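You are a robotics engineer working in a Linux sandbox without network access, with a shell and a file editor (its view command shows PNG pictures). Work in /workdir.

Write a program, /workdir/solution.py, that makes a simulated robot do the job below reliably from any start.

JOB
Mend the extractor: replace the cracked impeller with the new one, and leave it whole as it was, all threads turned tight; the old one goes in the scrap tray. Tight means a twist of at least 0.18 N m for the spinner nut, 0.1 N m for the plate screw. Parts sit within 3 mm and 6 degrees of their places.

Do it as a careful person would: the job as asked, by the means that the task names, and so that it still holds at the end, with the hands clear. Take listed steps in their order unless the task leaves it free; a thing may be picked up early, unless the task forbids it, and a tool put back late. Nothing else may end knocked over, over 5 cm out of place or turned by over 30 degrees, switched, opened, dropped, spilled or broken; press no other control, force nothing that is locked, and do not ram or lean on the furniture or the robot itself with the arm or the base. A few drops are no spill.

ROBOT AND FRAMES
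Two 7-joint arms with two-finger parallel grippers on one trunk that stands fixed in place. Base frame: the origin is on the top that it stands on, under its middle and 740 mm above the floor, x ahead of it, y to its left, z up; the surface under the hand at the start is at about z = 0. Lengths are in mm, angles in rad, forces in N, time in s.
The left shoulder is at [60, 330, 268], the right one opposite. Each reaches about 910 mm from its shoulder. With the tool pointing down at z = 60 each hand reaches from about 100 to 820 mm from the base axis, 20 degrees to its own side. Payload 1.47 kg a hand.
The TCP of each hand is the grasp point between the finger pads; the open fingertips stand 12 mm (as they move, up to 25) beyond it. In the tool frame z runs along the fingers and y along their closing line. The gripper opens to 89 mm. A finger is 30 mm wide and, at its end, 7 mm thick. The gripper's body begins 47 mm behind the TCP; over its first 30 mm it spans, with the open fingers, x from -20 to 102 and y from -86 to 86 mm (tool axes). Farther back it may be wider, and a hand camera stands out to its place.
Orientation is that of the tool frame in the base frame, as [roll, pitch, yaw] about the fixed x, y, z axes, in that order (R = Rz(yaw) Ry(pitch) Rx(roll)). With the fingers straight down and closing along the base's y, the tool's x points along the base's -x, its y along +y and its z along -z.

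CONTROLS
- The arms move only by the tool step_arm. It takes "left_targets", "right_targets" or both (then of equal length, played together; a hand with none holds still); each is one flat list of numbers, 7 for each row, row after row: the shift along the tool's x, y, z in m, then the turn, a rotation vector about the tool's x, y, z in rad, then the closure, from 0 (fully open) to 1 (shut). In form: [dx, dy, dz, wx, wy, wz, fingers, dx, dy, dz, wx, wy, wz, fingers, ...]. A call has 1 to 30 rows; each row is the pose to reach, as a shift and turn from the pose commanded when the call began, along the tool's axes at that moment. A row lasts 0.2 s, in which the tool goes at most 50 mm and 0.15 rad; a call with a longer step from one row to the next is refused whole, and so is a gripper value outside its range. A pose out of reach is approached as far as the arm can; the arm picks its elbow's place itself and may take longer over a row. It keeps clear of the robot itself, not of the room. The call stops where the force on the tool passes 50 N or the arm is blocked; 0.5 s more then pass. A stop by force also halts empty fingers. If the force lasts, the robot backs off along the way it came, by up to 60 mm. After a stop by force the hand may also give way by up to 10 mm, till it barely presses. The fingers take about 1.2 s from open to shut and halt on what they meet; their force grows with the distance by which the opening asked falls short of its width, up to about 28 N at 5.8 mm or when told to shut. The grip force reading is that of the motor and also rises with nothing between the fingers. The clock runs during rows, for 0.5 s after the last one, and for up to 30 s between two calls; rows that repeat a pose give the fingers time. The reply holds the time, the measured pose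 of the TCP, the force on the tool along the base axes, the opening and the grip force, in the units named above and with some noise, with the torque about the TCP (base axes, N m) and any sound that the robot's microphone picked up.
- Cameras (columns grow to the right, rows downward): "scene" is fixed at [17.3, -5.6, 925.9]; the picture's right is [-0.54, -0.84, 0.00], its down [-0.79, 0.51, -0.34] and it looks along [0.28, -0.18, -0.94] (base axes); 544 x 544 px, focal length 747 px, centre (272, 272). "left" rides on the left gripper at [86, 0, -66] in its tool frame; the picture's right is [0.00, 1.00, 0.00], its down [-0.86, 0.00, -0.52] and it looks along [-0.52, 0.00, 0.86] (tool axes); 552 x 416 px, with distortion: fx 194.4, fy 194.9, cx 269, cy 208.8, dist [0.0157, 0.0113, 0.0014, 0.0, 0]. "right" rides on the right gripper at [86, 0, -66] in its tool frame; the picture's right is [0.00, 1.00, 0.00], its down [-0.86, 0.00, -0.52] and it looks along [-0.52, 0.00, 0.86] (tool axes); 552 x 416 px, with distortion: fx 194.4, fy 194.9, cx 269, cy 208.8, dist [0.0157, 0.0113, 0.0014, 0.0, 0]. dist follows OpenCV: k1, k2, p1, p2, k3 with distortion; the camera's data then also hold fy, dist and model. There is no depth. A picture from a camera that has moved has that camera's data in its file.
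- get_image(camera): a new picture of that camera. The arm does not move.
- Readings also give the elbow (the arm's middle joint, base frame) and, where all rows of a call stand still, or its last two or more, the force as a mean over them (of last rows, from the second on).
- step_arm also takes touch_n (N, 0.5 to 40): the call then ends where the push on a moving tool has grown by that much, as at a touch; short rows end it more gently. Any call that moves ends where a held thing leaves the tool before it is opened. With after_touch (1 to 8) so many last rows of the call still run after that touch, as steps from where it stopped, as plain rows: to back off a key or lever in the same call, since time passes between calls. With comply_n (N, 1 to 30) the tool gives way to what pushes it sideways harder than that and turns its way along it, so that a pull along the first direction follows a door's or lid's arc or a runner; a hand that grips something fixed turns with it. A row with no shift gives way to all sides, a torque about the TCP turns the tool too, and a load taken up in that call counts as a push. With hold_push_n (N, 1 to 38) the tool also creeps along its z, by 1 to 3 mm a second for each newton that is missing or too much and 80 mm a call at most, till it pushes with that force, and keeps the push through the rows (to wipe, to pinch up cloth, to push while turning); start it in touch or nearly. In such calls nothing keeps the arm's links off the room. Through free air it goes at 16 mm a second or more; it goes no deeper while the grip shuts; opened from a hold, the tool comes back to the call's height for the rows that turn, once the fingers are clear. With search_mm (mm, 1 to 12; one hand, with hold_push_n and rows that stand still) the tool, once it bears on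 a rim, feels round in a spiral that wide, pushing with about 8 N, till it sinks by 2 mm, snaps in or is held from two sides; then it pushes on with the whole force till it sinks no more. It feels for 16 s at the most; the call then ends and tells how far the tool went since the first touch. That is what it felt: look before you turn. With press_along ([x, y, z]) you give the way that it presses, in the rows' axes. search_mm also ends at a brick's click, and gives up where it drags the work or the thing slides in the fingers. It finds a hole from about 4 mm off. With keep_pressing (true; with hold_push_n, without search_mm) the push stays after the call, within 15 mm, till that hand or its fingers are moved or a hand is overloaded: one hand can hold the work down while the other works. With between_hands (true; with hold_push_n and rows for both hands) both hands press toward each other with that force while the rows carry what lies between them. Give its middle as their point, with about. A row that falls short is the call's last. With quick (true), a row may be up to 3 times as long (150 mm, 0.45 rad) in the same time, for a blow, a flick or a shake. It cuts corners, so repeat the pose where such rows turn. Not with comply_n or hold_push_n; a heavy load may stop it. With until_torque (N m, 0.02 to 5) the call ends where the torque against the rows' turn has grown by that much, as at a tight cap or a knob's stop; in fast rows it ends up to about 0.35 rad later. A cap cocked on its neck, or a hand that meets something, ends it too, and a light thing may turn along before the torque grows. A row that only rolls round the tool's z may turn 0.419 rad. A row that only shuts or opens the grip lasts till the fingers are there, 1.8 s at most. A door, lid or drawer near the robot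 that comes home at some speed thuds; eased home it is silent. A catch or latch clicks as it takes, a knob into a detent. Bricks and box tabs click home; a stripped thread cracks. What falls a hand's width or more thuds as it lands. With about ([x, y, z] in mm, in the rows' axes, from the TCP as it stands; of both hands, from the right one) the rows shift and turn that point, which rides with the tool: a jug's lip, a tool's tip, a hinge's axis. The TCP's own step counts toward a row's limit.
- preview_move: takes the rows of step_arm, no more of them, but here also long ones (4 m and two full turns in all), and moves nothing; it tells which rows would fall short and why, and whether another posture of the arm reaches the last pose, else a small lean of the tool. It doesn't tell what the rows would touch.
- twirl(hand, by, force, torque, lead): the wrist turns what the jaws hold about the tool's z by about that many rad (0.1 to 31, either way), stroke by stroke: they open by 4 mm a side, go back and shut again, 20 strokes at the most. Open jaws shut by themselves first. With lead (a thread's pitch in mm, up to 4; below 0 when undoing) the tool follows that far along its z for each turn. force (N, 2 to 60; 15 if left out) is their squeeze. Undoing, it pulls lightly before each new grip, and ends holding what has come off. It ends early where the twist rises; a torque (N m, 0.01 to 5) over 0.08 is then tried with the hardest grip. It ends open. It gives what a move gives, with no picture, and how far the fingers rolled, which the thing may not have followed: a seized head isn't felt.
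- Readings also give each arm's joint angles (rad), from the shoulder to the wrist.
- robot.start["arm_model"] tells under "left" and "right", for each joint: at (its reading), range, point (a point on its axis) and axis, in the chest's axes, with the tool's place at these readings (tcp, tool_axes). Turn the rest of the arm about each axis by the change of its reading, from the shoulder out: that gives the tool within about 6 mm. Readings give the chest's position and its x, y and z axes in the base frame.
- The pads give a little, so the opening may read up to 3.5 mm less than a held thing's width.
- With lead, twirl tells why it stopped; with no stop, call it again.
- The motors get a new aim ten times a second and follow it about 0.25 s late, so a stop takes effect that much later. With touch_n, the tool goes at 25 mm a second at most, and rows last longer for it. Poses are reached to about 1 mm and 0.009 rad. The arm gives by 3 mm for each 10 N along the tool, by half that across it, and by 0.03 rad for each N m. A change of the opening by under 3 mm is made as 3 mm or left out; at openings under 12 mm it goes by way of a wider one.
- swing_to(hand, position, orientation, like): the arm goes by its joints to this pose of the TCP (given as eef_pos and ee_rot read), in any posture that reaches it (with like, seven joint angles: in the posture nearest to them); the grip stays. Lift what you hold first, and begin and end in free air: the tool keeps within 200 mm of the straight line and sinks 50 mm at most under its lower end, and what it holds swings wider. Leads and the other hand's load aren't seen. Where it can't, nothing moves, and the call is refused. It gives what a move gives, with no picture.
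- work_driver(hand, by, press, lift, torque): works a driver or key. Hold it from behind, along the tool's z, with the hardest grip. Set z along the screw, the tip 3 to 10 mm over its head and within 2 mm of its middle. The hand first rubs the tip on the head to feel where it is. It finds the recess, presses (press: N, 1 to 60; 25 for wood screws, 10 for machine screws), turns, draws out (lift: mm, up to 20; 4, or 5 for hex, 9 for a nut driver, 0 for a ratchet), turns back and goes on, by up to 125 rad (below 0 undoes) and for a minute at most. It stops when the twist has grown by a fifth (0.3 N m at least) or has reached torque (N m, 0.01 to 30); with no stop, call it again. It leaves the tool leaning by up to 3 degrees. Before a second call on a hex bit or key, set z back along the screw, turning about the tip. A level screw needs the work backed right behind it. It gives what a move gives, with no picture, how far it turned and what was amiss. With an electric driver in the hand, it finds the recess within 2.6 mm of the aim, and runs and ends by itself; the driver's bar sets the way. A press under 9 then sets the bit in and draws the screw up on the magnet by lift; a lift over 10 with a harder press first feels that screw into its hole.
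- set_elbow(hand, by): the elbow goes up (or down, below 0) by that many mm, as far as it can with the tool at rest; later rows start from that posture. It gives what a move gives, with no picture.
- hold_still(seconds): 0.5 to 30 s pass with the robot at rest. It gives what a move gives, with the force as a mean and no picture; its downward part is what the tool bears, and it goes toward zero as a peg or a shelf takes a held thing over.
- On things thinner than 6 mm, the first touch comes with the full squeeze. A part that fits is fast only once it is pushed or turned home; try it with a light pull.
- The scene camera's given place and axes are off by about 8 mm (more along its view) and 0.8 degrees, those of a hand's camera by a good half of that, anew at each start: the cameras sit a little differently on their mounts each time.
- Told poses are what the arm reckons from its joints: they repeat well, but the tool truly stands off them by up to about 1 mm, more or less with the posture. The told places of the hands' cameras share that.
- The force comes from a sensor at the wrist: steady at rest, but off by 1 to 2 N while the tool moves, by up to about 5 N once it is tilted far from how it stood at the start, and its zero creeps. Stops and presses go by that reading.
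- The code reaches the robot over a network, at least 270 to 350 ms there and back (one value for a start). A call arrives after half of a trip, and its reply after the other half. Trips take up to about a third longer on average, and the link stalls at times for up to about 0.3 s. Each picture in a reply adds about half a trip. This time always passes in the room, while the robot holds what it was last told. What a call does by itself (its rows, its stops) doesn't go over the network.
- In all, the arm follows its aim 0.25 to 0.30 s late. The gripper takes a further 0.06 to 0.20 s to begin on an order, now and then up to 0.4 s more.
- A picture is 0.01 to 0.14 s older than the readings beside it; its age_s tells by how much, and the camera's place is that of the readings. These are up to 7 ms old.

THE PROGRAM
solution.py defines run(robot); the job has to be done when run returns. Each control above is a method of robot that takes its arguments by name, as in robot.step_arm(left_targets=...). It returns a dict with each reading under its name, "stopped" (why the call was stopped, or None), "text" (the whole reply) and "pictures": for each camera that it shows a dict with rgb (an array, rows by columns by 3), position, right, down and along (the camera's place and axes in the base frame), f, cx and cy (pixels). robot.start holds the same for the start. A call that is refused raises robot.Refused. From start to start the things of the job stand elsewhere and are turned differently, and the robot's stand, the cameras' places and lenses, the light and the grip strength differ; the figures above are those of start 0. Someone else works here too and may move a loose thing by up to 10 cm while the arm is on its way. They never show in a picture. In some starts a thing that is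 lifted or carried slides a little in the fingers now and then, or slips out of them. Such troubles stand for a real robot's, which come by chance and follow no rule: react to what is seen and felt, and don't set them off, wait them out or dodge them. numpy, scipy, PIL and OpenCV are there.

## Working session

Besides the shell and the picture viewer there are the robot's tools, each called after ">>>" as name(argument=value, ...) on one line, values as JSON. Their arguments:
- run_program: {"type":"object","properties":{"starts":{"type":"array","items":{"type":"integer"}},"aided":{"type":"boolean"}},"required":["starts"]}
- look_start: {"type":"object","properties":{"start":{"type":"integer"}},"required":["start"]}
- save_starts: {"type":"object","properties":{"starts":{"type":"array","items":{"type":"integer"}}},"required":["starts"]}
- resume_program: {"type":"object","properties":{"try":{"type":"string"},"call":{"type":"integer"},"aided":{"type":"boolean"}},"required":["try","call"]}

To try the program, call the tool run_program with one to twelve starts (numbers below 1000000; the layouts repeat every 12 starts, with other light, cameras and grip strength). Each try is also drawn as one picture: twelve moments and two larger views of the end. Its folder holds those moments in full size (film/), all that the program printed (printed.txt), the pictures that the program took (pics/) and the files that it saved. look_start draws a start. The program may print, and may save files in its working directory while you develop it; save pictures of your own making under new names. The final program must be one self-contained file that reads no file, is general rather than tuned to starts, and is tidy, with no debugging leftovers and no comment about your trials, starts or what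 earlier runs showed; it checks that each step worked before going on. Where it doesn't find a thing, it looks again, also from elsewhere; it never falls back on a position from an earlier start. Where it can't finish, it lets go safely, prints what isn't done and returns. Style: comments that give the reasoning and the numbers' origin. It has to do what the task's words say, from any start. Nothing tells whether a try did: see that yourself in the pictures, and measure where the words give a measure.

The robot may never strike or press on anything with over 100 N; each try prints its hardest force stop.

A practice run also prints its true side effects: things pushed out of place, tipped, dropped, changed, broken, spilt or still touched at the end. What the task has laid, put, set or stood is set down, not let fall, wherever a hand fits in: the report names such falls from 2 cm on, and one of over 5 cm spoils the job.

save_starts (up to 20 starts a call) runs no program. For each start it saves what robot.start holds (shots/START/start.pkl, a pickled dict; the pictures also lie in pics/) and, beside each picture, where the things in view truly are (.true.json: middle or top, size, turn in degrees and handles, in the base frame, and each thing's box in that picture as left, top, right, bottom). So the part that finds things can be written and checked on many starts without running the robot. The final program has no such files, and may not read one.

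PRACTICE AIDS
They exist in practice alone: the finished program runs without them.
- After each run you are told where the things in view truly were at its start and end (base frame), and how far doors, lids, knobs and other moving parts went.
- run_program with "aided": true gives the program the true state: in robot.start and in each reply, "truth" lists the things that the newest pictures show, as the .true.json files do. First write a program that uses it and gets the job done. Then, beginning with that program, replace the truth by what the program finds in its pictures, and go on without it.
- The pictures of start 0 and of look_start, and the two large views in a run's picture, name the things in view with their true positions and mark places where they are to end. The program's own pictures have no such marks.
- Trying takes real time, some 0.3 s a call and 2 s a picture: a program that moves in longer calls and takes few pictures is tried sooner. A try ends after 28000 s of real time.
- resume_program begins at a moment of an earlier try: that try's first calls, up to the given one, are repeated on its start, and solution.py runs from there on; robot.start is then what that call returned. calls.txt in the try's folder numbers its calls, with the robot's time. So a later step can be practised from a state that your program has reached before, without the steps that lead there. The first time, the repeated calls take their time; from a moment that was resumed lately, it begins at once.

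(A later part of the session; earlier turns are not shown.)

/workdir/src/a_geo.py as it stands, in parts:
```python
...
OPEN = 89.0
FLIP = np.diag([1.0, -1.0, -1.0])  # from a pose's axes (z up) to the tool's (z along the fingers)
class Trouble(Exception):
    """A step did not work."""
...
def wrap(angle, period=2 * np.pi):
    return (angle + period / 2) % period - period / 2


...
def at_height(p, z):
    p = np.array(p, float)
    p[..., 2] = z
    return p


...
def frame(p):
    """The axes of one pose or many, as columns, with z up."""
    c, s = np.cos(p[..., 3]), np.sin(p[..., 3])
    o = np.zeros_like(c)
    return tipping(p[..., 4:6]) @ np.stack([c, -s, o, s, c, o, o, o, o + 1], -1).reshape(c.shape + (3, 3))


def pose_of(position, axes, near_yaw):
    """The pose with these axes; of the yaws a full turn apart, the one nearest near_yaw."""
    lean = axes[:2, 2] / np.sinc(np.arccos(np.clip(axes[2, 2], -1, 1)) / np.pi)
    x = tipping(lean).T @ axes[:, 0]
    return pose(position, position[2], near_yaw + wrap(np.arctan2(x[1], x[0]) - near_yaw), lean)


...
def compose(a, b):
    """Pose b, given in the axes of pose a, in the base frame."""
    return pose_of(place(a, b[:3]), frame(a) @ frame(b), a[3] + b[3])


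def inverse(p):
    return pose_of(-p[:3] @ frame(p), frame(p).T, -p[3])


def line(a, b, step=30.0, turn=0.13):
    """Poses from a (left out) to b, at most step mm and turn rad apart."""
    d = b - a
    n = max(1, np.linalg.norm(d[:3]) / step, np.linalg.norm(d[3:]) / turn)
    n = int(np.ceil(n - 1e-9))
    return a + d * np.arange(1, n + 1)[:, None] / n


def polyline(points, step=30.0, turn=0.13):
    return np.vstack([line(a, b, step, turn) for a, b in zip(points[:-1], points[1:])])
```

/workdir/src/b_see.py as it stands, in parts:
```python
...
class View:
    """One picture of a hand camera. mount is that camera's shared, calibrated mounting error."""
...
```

```bash
cd /workdir; tail -n +23 runs/025_start6/printed.txt | cut -c1-150; tail -22 runs/024_start6/printed.txt | cut -c1-190 | grep -v "T fan\|T spin"; sed -n '/^def run/,$p' runs/020_start6/solution.py | head -0; grep -A1 twirl runs/020_start6/printed.txt | cut -c1-420
```

```text
      T fan housing [188.0, -41.0, 31.0] -44.0 0 [0.0, 62.0]
      T spinner nut [176.0, -54.0, 52.0] 12.0 0 [42.0, 62.0]
tighten yaw 144.90 Mz 0.190 [0.33, 0.13, 0.09, 0.21]
tighten yaw 143.41 Mz 0.188 [0.26, 0.03, 0.23, 0.23]
      T fan housing [188.0, -41.0, 31.0] -44.0 0 [0.0, 62.0]
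      T spinner nut [176.0, -54.0, 52.0] 10.0 0 [42.0, 62.0]
tighten yaw 141.52 Mz 0.203 [0.42, 0.1, 0.32, -0.03]
tighten yaw 139.92 Mz 0.200 [0.29, 0.28, 0.13, 0.1]
      T fan housing [188.0, -41.0, 31.0] -44.0 0 [0.0, 62.0]
      T spinner nut [176.0, -53.0, 52.0] 7.0 0 [42.0, 62.0]
tighten yaw 138.03 Mz 0.268 [0.44, 0.39, 0.02, 0.22]
tighten yaw 136.31 Mz 0.255 [0.48, 0.17, 0.27, 0.1]
      T fan housing [188.0, -41.0, 31.0] -45.0 0 [0.0, 62.0]
      T spinner nut [176.0, -53.0, 52.0] 5.0 0 [42.0, 62.0]
tighten yaw 134.70 Mz 0.470 [0.54, 0.44, 0.48, 0.42]
tighten yaw 132.81 Mz 0.218 [0.43, 0.22, 0.05, 0.17]
      T fan housing [188.0, -41.0, 31.0] -44.0 0 [0.0, 62.0]
      T spinner nut [176.0, -54.0, 52.0] 4.0 0 [42.0, 62.0]
tighten yaw 131.09 Mz 0.185 [0.28, 0.25, 0.01, 0.2]
tighten yaw 129.37 Mz 0.253 [0.4, 0.28, 0.2, 0.13]
      T fan housing [189.0, -41.0, 31.0] -44.0 0 [0.0, 62.0]
      T spinner nut [177.0, -54.0, 52.0] 4.0 0 [42.0, 62.0]
tighten yaw 127.37 Mz 0.238 [0.35, 0.28, 0.19, 0.13]
tighten yaw 125.88 Mz 0.072 [0.13, 0.0, 0.11, 0.05]
      T fan housing [189.0, -41.0, 31.0] -44.0 0 [0.0, 62.0]
      T spinner nut [177.0, -54.0, 52.0] 4.0 0 [42.0, 62.0]
back rt 4.8 #36 t=879.6 p [176.7 -53.2  68.5] yaw 160.5 F [2.5, -0.2, 0.3] M [-0.07, -0.03, 0.0] w 28.0 g 27.1 
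turn rt 6.9 #37 t=883.0 p [176.  -52.6  67.3] yaw -64.8 F [-1.7, 0.0, 2.5] M [-0.1, -0.06, 0.02] w 28.0 g 28.2 
back rt 7.5 #39 t=888.9 p [175.7 -52.8  66.3] yaw 160.3 F [0.0, 0.5, 0.0] M [-0.07, 0.06, 0.01] w 27.2 g 28.3 
turn rt 9.2 #40 t=892.2 p [176.6 -53.4  65.5] yaw -65.3 F [0.5, -3.5, 5.9] M [-0.05, -0.17, 0.01] w 27.2 g 28.0 
back rt 5.7 #42 t=897.3 p [175.9 -52.8  65. ] yaw 160.4 F [0.6, 0.5, -0.2] M [-0.01, 0.0, -0.03] w 28.0 g 28.0 
slow rt 13.0 #43 t=903.1 p [176.3 -52.7  64.4] yaw 48.0 F [-0.9, -1.2, 4.0] M [-0.06, -0.04, 0.01] w 28.0 g 27.9 
slow rt 13.2 #44 t=908.9 p [176.2 -53.2  64. ] yaw -64.4 F [-0.6, -0.6, 2.6] M [-0.09, -0.01, 0.14] w 28.0 g 27.5 
back rt 5.1 #46 t=913.9 p [176.  -52.8  63.6] yaw 160.0 F [0.9, 1.5, 0.4] M [0.0, 0.0, -0.06] w 27.2 g 27.5 
slow rt 2.3 #47 t=915.0 p [175.9 -52.7  63.6] yaw 159.0 F [-0.3, 1.0, 0.2] M [0.17, -0.04, 0.01] w 27.2 g 27.7 stopped in row 2 (right hand): the torque grew by the amount asked; the command
 #49 t=916.7 p [175.9 -52.9  63.6] yaw 159.0 F [0.3, 0.8, 0.1] M [0.08, -0.07, -0.07] w 27.2 g 28.2 
 #50 t=918.0 p [175.9 -52.9  63.6] yaw 159.0 F [-0.5, -1.7, 2.3] M [-0.24, -0.1, -0.04] w 27.2 g 27.6 
 #51 t=919.3 p [175.9 -52.9  63.6] yaw 159.0 F [-0.4, -0.9, 0.3] M [0.14, -0.05, 0.04] w 27.2 g 27.8 
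twirl rt 81 #7 t=492.5 p [176.8 -48.3  72.2] yaw -117.5 F [0.0, -0.1, 0.4] M [0.01, 0.0, 0.0] w 41.2 g 0.1 fingers rolled: -6.283|strokes: 4
      T fan housing [189.0, -35.0, 31.0] -42.0 0 [0.0, 62.0]
--
twirl rt 73 #9 t=526.5 p [176.9 -49.4  73.3] yaw -117.3 F [-0.1, 0.1, 0.2] M [-0.02, -0.02, -0.01] w 41.2 g 0.0 fingers rolled: -6.283|strokes: 3
      T fan housing [189.0, -36.0, 31.0] -42.0 0 [0.0, 62.0]
--
twirl rt 70 #11 t=560.8 p [176.9 -49.2  73.9] yaw -117.1 F [0.5, -0.2, 0.5] M [0.03, 0.06, -0.01] w 41.2 g 0.0 fingers rolled: -6.283|strokes: 3
      T fan housing [188.0, -36.0, 31.0] -42.0 0 [0.0, 62.0]
--
twirl rt 69 #13 t=595.2 p [177.2 -48.3  74.9] yaw -117.0 F [0.4, -0.3, 0.3] M [0.03, 0.04, 0.0] w 41.2 g 0.2 fingers rolled: -6.283|strokes: 3
      T fan housing [189.0, -36.0, 31.0] -42.0 0 [0.0, 62.0]
```

```bash
cd /workdir; df -h . | tail -1; du -sh runs; cat runs/032_start12/calls.txt | head -5; ls runs/032_start12/pics | head; cat runs/032_start12/pics/*right.json | head -c 900; echo; for r in 007 008 029; do echo "=== $r"; cut -c1-200 runs/${r}_start6/printed.txt | grep -v "^      T" | head -24; done
```

```text
/dev/vda        252G  2.1G   80G   3% /
461M	runs
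1 5.2 s step_arm
2 5.6 s get_image
3 8.3 s step_arm
4 8.6 s get_image
5 10.7 s step_arm
000_left.json
000_left.png
000_right.json
000_right.png
000_scene.json
000_scene.png
003_left.json
003_left.png
005_left.json
005_left.png
{"position": [309.9, -513.4, 325.5], "right": [-0.0022, 1.0, -0.0015], "down": [0.8569, 0.0027, 0.5155], "along": [0.5155, -0.0001, -0.8569], "f": 194.4, "cx": 269.0, "cy": 208.8, "fy": 194.9, "dist": [0.0157, 0.0113, 0.0014, 0.0, 0], "model": "radial", "age_s": 0.096}{"position": [319.7, -477.8, 424.5], "right": [-0.562, -0.8271, -0.0014], "down": [-0.7092, 0.4809, 0.5156], "along": [-0.4258, 0.2908, -0.8568], "f": 194.4, "cx": 269.0, "cy": 208.8, "fy": 194.9, "dist": [0.0157, 0.0113, 0.0014, 0.0, 0], "model": "radial", "age_s": 0.094}{"position": [365.2, -39.5, 425.3], "right": [0.4821, -0.8761, -0.0033], "down": [-0.7482, -0.4135, 0.5188], "along": [-0.4559, -0.2477, -0.8549], "f": 194.4, "cx": 269.0, "cy": 208.8, "fy": 194.9, "dist": [0.0157, 0.0113, 0.0014, 0.0, 0], "model": "radial", "age_s": 0.116}{"position": [385.8, -329.3, 424.6], "right": [0.0036, -1.0, -0.0013], "down": [-0.8
=== 007
swing t=3.7 left p [300.3 120.  199.6] yaw -36.0 z [ 0.  0. -1.] F [0.2, 0.1, 0.0] M [0.0, 0.02, 0.0] w 88.8 g 0.1 q [0.695, -0.492, 0.023, 2.588, 0.01, 1.044, 0.08] stop None
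tip 89 #4 t=11.2 p [299.9 119.5  12.3] yaw -36.1 F [0.4, 0.4, 0.7] M [-0.02, 0.06, -0.01] w 88.8 g 0.2 stopped in row 21 (left hand): the force on the tool changed by as much as was asked; the command
 t=12.5 left p [299.9 119.4  12.3] yaw -36.1 z [ 0.  0. -1.] F [0.3, 0.4, 0.5] M [-0.04, 0.05, -0.01] w 88.8 g 0.2 q [0.67, 0.03, 0.049, 2.791, -0.007, 0.321, 0.096] stop None
tip 70 #8 t=19.1 p [300.6 120.2  18.8] yaw -36.2 F [0.2, 0.2, 0.8] M [-0.01, 0.04, -0.01] w 70.0 g 0.0 stopped in row 17 (left hand): the force on the tool changed by as much as was asked; the command
 t=20.4 left p [300.6 120.2  18.8] yaw -36.1 z [ 0.  0. -1.] F [0.2, 0.3, 0.8] M [-0.01, 0.01, -0.01] w 70.0 g 0.0 q [0.663, 0.002, 0.054, 2.791, -0.002, 0.349, 0.089] stop None
tip 50 #12 t=26.5 p [300.2 119.5  22.8] yaw -36.1 F [-0.2, 0.5, 0.5] M [-0.05, 0.0, -0.01] w 50.0 g 0.1 stopped in row 14 (left hand): the force on the tool changed by as much as was asked; the comman
 t=27.8 left p [300.2 119.4  22.8] yaw -36.1 z [ 0.  0. -1.] F [-0.1, 0.5, 0.6] M [-0.05, 0.01, -0.01] w 50.0 g 0.0 q [0.661, -0.014, 0.059, 2.791, 0.0, 0.365, 0.089] stop None
tip 40 #16 t=33.3 p [299.8 120.5  24.3] yaw -36.1 F [0.2, 0.1, 0.3] M [-0.02, 0.03, -0.01] w 40.0 g 0.1 stopped in row 13 (left hand): the force on the tool changed by as much as was asked; the comman
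 t=34.6 left p [299.8 120.4  24.4] yaw -36.1 z [ 0. -0. -1.] F [0.2, 0.2, 0.0] M [-0.04, 0.04, -0.01] w 40.0 g 0.2 q [0.656, -0.023, 0.063, 2.793, 0.002, 0.37, 0.087] stop None
tip 28 #20 t=40.2 p [300.2 119.7  25.1] yaw -36.1 F [0.1, 0.5, -0.1] M [-0.07, 0.02, 0.0] w 28.0 g 0.0 stopped in row 12 (left hand): the force on the tool changed by as much as was asked; the command
 t=41.5 left p [300.3 119.6  25.2] yaw -36.1 z [-0.  0. -1.] F [0.2, 0.4, 0.0] M [-0.05, 0.03, 0.0] w 28.0 g 0.0 q [0.654, -0.023, 0.066, 2.786, 0.01, 0.382, 0.082] stop None
tip 12 #24 t=47.3 p [300.7 120.2  25.1] yaw -36.0 F [0.4, 0.3, 0.2] M [-0.06, 0.03, 0.0] w 12.0 g 0.0 stopped in row 13 (left hand): the force on the tool changed by as much as was asked; the commande
 t=48.6 left p [300.7 120.2  25.1] yaw -36.0 z [-0. -0. -1.] F [0.3, 0.2, 0.3] M [-0.05, 0.02, 0.0] w 12.0 g 0.0 q [0.651, -0.024, 0.068, 2.789, 0.01, 0.377, 0.08] stop None
tip 0 #28 t=54.4 p [299.9 119.6  24.5] yaw -36.0 F [-0.2, 0.4, 0.5] M [-0.04, 0.01, -0.01] w 0.0 g 22.7 stopped in row 13 (left hand): the force on the tool changed by as much as was asked; the comman
 t=55.7 left p [299.9 119.6  24.5] yaw -36.0 z [ 0.01 -0.01 -1.  ] F [-0.1, 0.4, 0.4] M [-0.03, 0.03, -0.01] w 0.0 g 22.8 q [0.648, -0.024, 0.073, 2.796, 0.002, 0.363, 0.091] stop None
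on louvres #35 t=66.4 p [175.3 -45.   97.1] yaw -35.9 F [-0.1, 0.4, 0.5] M [-0.02, 0.03, 0.0] w 55.5 g 0.2 stopped in row 11 (left hand): the force on the tool changed by as much as was asked; the com
 t=67.7 left p [175.4 -45.1  97.1] yaw -35.9 z [ 0.  0. -1.] F [0.0, 0.5, 0.3] M [-0.03, 0.02, 0.0] w 55.5 g 0.7 q [0.815, -0.042, 0.459, 2.503, 0.03, 0.675, 0.623] stop None
grip #38 t=71.6 p [174.6 -45.4 100.4] yaw -36.0 F [0.2, 0.2, 0.2] M [-0.06, 0.05, -0.11] w 42.0 g 27.2 
pull #40 t=73.4 p [174.4 -45.  100.4] yaw -36.0 F [-0.1, 0.3, -5.1] M [-0.13, -0.02, 0.0] w 42.0 g 27.4 
pull #41 t=74.8 p [174.1 -45.3 100.5] yaw -35.9 F [-0.2, 0.6, -11.8] M [-0.13, 0.05, -0.01] w 42.0 g 27.1 
pull #42 t=76.2 p [173.8 -45.7 102.7] yaw -35.9 F [0.0, 0.4, -12.1] M [-0.09, 0.06, -0.01] w 42.0 g 27.5 
pull #43 t=77.6 p [173.9 -45.3 105.3] yaw -35.9 F [0.0, 0.3, -12.0] M [-0.08, 0.05, -0.01] w 42.0 g 26.9 
pull #44 t=79.0 p [174.5 -44.8 107. ] yaw -35.9 F [0.0, 0.5, -12.0] M [-0.11, 0.05, -0.01] w 42.0 g 27.1 
pull #45 t=80.5 p [174.4 -44.7 109.3] yaw -35.9 F [0.2, 0.1, -12.0] M [-0.05, 0.08, -0.01] w 42.0 g 27.0 
=== 008
swing t=4.9 left p [286.8  71.7 199.7] yaw 19.6 z [-0.    0.01 -1.  ] F [0.2, -0.1, 0.1] M [0.02, 0.02, -0.01] w 88.8 g 0.1 q [0.808, -0.394, 0.04, 2.512, 0.017, 1.03, 1.178] stop None
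 t=6.9 left p [281.8  62.2 109.8] yaw 54.3 z [-0.23 -0.32 -0.92] F [0.3, 0.3, -0.7] M [-0.07, 0.07, 0.01] w 88.8 g 0.1 q [0.806, -0.211, -0.115, 2.672, 0.583, 0.735, 1.194] stop None
swing t=10.8 right p [ 104.8 -142.5  250.1] yaw 0.1 z [-0.  0. -1.] F [0.0, -0.2, 0.1] M [0.04, 0.01, 0.0] w 88.8 g 0.0 q [1.281, -1.072, 0.035, 2.744, 0.035, 1.47, 1.293] stop None
 t=13.9 right p [ 104.  -141.8  249.8] yaw -76.2 z [ 0. -0. -1.] F [-0.1, 0.0, 0.3] M [0.0, -0.01, 0.01] w 88.8 g 0.0 q [0.85, -1.134, 0.321, 2.73, 0.288, 1.529, 2.307] stop None
 t=16.5 right p [ 104.6 -141.9  139.8] yaw -125.9 z [ 0.  0. -1.] F [-0.4, -0.3, 0.3] M [0.05, -0.05, -0.01] w 88.8 g 0.0 q [0.668, -1.258, 0.693, 3.002, 0.67, 1.365, 2.955] stop None
 t=21.2 left p [265.8  45.   90.2] yaw 53.7 z [-0.23 -0.32 -0.92] F [-0.1, 0.8, -0.9] M [-0.14, 0.03, 0.01] w 88.8 g 0.1 q [0.857, -0.154, -0.075, 2.686, 0.661, 0.654, 1.178] stop None
 #12 t=24.4 p [255.3  26.9  46.1] yaw 54.3 F [0.2, 0.7, -0.6] M [-0.11, 0.05, 0.02] w 88.8 g 0.1 
spout grip #14 t=27.0 p [255.2  27.5  46.1] yaw 54.2 F [-1.8, 1.3, 0.1] M [-0.1, -0.01, 0.05] w 70.5 g 27.6 
 #15 t=30.2 p [174.8 -44.9 101.9] yaw -125.9 F [0.0, -0.2, 0.3] M [0.03, 0.0, 0.0] w 56.0 g 0.1 
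boss grip #16 t=32.1 p [175.  -45.9 101.6] yaw -126.5 F [2.5, -1.3, 0.0] M [0.2, 0.01, -0.25] w 42.0 g 27.8 
pull #18 t=33.9 p [174.8 -46.  101.6] yaw -126.4 F [2.6, -2.0, -1.4] M [0.18, -0.02, -0.32] w 42.0 g 27.9 
      hold #18 t=33.9 p [254.7  28.   46.1] yaw 53.7 F [-2.2, 2.1, -0.6] M [-0.4, -0.68, 0.11] w 70.0 g 27.4 
pull #19 t=35.3 p [174.6 -46.8 101.7] yaw -126.4 F [3.6, -0.4, -7.2] M [0.21, 0.09, -0.19] w 42.0 g 27.9 
      hold #19 t=35.3 p [254.5  26.9  46. ] yaw 53.7 F [-2.8, 0.8, -0.7] M [-0.19, -0.25, -0.06] w 70.0 g 27.0 
pull #20 t=36.7 p [174.4 -47.2 102.2] yaw -126.4 F [4.4, 0.1, -10.5] M [0.13, -0.02, -0.11] w 42.0 g 27.4 
      hold #20 t=36.7 p [254.2  26.4  46.4] yaw 53.7 F [-3.9, 0.2, -0.1] M [-0.29, -0.01, -0.19] w 70.0 g 27.5 
pull #21 t=38.1 p [174.1 -47.6 103.5] yaw -126.4 F [5.4, 0.5, -12.5] M [-0.03, -0.08, -0.18] w 42.0 g 27.3 
      hold #21 t=38.1 p [253.8  26.1  47. ] yaw 53.7 F [-5.3, -0.2, 2.2] M [-0.24, 0.06, -0.19] w 70.0 g 26.2 
pull #23 t=40.0 p [174.5 -47.7 104.5] yaw -126.5 F [5.9, 0.6, -15.6] M [-0.15, 0.01, -0.23] w 42.0 g 27.3 
      hold #23 t=40.0 p [254.   25.8  48.2] yaw 53.6 F [-5.4, 0.0, 3.5] M [-0.26, 0.13, -0.15] w 70.0 g 27.1 
pull #24 t=41.4 p [174.5 -44.8 113.5] yaw -126.0 F [0.1, 0.2, -0.8] M [-0.03, 0.01, -0.02] w 42.0 g 27.8 heard: pop
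      hold #24 t=41.4 p [255.7  27.4  45.9] yaw 53.8 F [-0.3, 0.9, -0.7] M [-0.15, 0.05, -0.25] w 70.0 g 26.8 heard: pop
pull #25 t=42.8 p [174.5 -45.  115.5] yaw -126.0 F [0.1, -0.1, -0.7] M [0.01, 0.01, -0.01] w 42.0 g 26.9 
      hold #25 t=42.8 p [255.6  27.4  45.9] yaw 53.9 F [0.0, 0.0, -0.5] M [-0.24, -0.04, -0.12] w 70.0 g 27.3 
=== 029
 t=55.2 right p [174.2 -45.  128.6] yaw -126.0 z [ 0.  0. -1.] F [0.1, 0.0, -0.5] M [0.0, 0.01, -0.01] w 42.0 g 27.4 q [0.194, -0.726, 1.002, 2.704, 0.717, 1.016, 2.826] stop None
OFF (0, 0, 0)
press rt 4.0 #9 t=67.5 p [176.8 -46.8 102.8] yaw -126.5 F [-1.6, -1.1, 2.7] M [-0.09, -0.1, -0.01] w 42.0 g 27.7 
 #11 t=69.5 p [176.8 -47.2 108.3] yaw -126.5 F [0.1, -0.2, -0.7] M [0.02, 0.0, -0.01] w 42.0 g 27.9 
OFF (1.5, 0, 0)
press rt 3.9 #14 t=74.3 p [178.3 -47.1 102.8] yaw -126.0 F [-0.9, -1.3, 3.4] M [0.01, 0.04, 0.0] w 42.0 g 27.2 
 #16 t=76.4 p [178.  -47.3 108.6] yaw -126.0 F [0.1, 0.2, -0.9] M [-0.03, 0.01, 0.0] w 42.0 g 27.7 
OFF (-1, -2, 0)
press rt 3.9 #19 t=81.2 p [175.9 -49.3 102.9] yaw -126.0 F [0.3, 0.0, -0.7] M [-0.01, 0.03, -0.01] w 42.0 g 27.5 
 #21 t=83.2 p [176.  -49.1 110.1] yaw -126.0 F [0.0, -0.3, -0.7] M [0.05, -0.01, -0.01] w 42.0 g 27.9 
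OFF (0, 0, 1.5)
press rt 3.6 #24 t=88.0 p [177.8 -46.8 105.5] yaw -124.5 F [0.0, -0.2, 2.7] M [0.23, -0.06, 0.01] w 42.0 g 27.9 
 #26 t=89.8 p [177.3 -47.4 108.9] yaw -124.5 F [0.1, -0.2, -0.8] M [0.03, 0.02, -0.01] w 42.0 g 27.5 
OFF (1, 1, -0.7)
press rt 3.4 #29 t=94.7 p [177.4 -45.9 104.9] yaw -126.7 F [0.3, 0.6, 2.9] M [0.2, -0.18, 0.02] w 42.0 g 27.0 
circle 1.0 rt 9.0 #31 t=99.5 p [178.  -46.7 102.8] yaw -126.7 F [0.8, -1.7, 2.8] M [-0.08, 0.01, 0.0] w 42.0 g 27.5 
circle 1.5 rt 9.1 #32 t=103.9 p [178.  -46.  102.9] yaw -126.7 F [-1.1, -0.1, 3.2] M [-0.1, -0.07, -0.01] w 42.0 g 27.4 
press rt 4.2 #34 t=106.3 p [177.9 -45.8 102.9] yaw -126.7 F [-0.7, -0.2, 8.1] M [-0.16, -0.01, 0.0] w 42.0 g 27.0 
press rt 4.1 #36 t=108.8 p [178.1 -45.5 102.8] yaw -126.7 F [-2.9, -2.3, 13.8] M [-0.2, 0.01, 0.0] w 42.0 g 27.5 
press rt 4.3 #38 t=111.2 p [178.2 -45.3 102.7] yaw -126.6 F [-4.7, -6.1, 22.5] M [-0.24, 0.05, 0.01] w 42.0 g 27.8 
press rt 4.4 #40 t=113.7 p [178.  -45.4 101.5] yaw -126.6 F [-5.3, -8.5, 27.0] M [-0.28, 0.15, 0.05] w 42.0 g 28.1 heard: snap
pull #42 t=115.6 p [178.1 -45.4 101.4] yaw -126.6 F [-4.6, -7.3, 25.9] M [-0.23, 0.25, 0.03] w 42.0 g 27.8 
pull #43 t=117.0 p [178.1 -45.3 101.3] yaw -126.6 F [-6.3, -9.1, 27.0] M [-0.15, -0.12, 0.08] w 42.0 g 27.2 
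pull #44 t=118.4 p [178.2 -45.3 101.2] yaw -126.6 F [-2.0, -3.6, 16.9] M [-0.27, 0.34, 0.13] w 42.0 g 27.4 
```

```bash
cd /workdir; cat > src/e_arm.py <<'E'
# ---------------------------------------------------------------------------------- the arms

class Arm:
    """One arm: turns absolute poses into the relative rows of step_arm and keeps the readings.

    aim is the pose last commanded; load is the part in the fingers and held its pose in the hand.
    """

    def __init__(self, robot, name):
        self.robot, self.name, self.reply = robot, name, robot.start
        model = robot.start["arm_model"][name]
        self.shoulder = np.add(robot.start["chest position"], model["point"][0])
        self.side = np.sign(self.shoulder[1])
        self.rest = pose((300, 330 * self.side), 390, -0.45 * self.side)
        # Which way round the wrist is wound shows only in the last joint's reading.
        wound = self.azimuth(self.read("eef_pos")) - model["axis"][0][2] * self.read("joint angles")[6]
        self.aim = pose((0, 0), 0, wound)
        self.aim = self.pose
        self.opening = OPEN
        self.mount = np.zeros(6)
        self.load = self.held = self.other = None

    def read(self, key):
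        return np.array(self.reply[f"{self.name}_{key}"], float)

    @property
    def pose(self):
        axes = Rotation.from_euler("xyz", self.read("ee_rot")).as_matrix() @ FLIP
        return pose_of(self.read("eef_pos"), axes, self.aim[3])

    @property
    def width(self):
        return float(self.read("grip_width"))

    @property
    def push(self):
        """The force with which the tool bears down; below 0 it pulls."""
        return float(self.read("ft_force")[2])

    def azimuth(self, point):
        return np.arctan2(point[1] - self.shoulder[1], point[0] - self.shoulder[0])

    def unwound(self, point, yaw):
        """Of the yaws a full turn apart, the one that twists the wrist least at that point."""
        return self.azimuth(point) + wrap(yaw - self.azimuth(point))

    def carrying(self, poses):
        """The tool poses that put the load at these poses."""
        grip = inverse(self.held)
        return np.reshape([compose(p, grip) for p in np.atleast_2d(poses)], np.shape(poses))

    def load_pose(self):
        return compose(self.pose, self.held)

    def rows(self, poses):
        start = frame(self.aim) @ FLIP
        shifts = (poses[:, :3] - self.aim[:3]) @ start / 1000
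        turns = Rotation.from_matrix(start.T @ frame(poses) @ FLIP).as_rotvec()
        # A rotation vector flips at half a turn; the rows must run on through it.
        flipped = turns[:, 2] * (poses[:, 3] - self.aim[3]) > 1
        turns[flipped] *= 1 - 2 * np.pi / np.linalg.norm(turns[flipped], axis=1, keepdims=True)
        return {self.name + "_targets": np.c_[shifts, turns, np.full(len(poses), 1 - self.opening / OPEN)].ravel().tolist()}

    def reaches(self, way):
        """Whether the arm can go from its aim along these corners."""
        for count in (30, 12):
            poses = polyline([self.aim, *way], 40, 0.5)
            poses = poses[np.unique(np.linspace(0, len(poses) - 1, count).round().astype(int))]
            try:
                return "would fall short" not in self.robot.preview_move(**self.rows(poses))["text"]
            except self.robot.Refused:
                pass
        return False

    def play(self, poses, **options):
        """Goes through the poses; tells whether a touch or twist that was asked for ended it."""
        poses = np.atleast_2d(poses)
        for batch in np.array_split(poses, np.ceil(len(poses) / 30)):
            if "hold_push_n" in options:
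                options["press_along"] = (-frame(self.aim)[2] @ FLIP).tolist()
            self.reply = self.robot.step_arm(**self.rows(batch), **options)
            stopped, self.aim = self.reply["stopped"], batch[-1].copy()
            if stopped or "out of reach" in self.reply["text"]:
                self.aim[3] = self.nearest(batch)[3]
                self.aim = self.pose
                if not stopped or "asked" not in stopped:
                    raise Trouble(f"{self.name} hand: {stopped or 'a pose was out of reach'}")
                if "touch_n" in options:
                    self.aim = self.nearest(polyline([*batch[:1], *batch], 0.2))
                return True
            if "hold_push_n" in options:  # the push stays; the arm gives by 0.3 mm for each N
                self.aim[2] = self.pose[2] - 0.3 * self.push
                poses[:, 2] += self.aim[2] - batch[-1, 2]
            elif np.linalg.norm(self.read("ft_force")) < 2:
                self.aim += 0.25 * (self.pose - self.aim)  # wears off what earlier stops left unknown
        return False

    def nearest(self, poses):
        """Of these poses, the one at which the tool is."""
        here = self.pose
        return poses[np.argmin(np.linalg.norm(poses[:, :3] - here[:3], axis=1)
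                               + 10 * np.abs(wrap(poses[:, 3] - here[3])))]

    def move(self, goal, step=30.0, **options):
        return self.play(line(self.aim, goal, step), **options)

    def rise(self, by, step=20.0, **options):
        return self.move(at_height(self.aim, self.aim[2] + by), step, **options)

    def wait(self, rows=3, **options):
        self.play([self.aim] * rows, **options)

    def align(self, goal):
        """Goes to a pose in free air and takes up what the joints' play leaves of the way."""
        self.play([*line(self.aim, goal, 15), goal, goal])
        for _ in range(2):
            miss = goal - self.pose
            if np.hypot(*miss[:2]) < 0.35 and abs(miss[3]) < 0.003:
                break
            self.play([self.aim + miss] * 2)

    def grip(self, opening):
        if opening != self.opening:
            self.opening = opening
            self.play(self.aim)

    def look(self):
        """A picture from the hand's camera, without what the load hides."""
        view = View(self.robot.get_image(camera=self.name)["pictures"][self.name], self.pose, self.width, self.mount)
        return view

    def twist(self, samples=1):
        """The torque on the tool about the vertical, as a mean."""
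        readings = [self.read("moment")[2]]
        for _ in range(samples - 1):
            self.wait(2)
            readings.append(self.read("moment")[2])
        return float(np.mean(readings))


E
grep -o "stopped in row.*" runs/0*/printed.txt | sed 's/^[^:]*://; s/row [0-9]*//' | sort | uniq -c | cut -c1-260
```

```text
      9 stopped in  (left hand): the force on the tool changed by as much as was asked; the commanded pose now lies on the row's line, as far along as the tool got
      1 stopped in  (left hand): the force on the tool changed by as much as was asked; the commanded pose now lies on the row's line, as far along as the tool got"] stopped in row 9 (left hand): the force on the tool changed by as much as was asked; the comma
      6 stopped in  (right hand): the force on the tool changed by as much as was asked; the commanded pose now lies on the row's line, as far along as the tool got
      1 stopped in  (right hand): the force on the tool passed its limit at 55 N (the readings are from after the stop); the commanded pose is now the measured one
      1 stopped in  (right hand): the held thing left the tool; the commanded pose is now the measured one
      2 stopped in  (right hand): the torque grew by the amount asked; the commanded pose is now the measured one
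```

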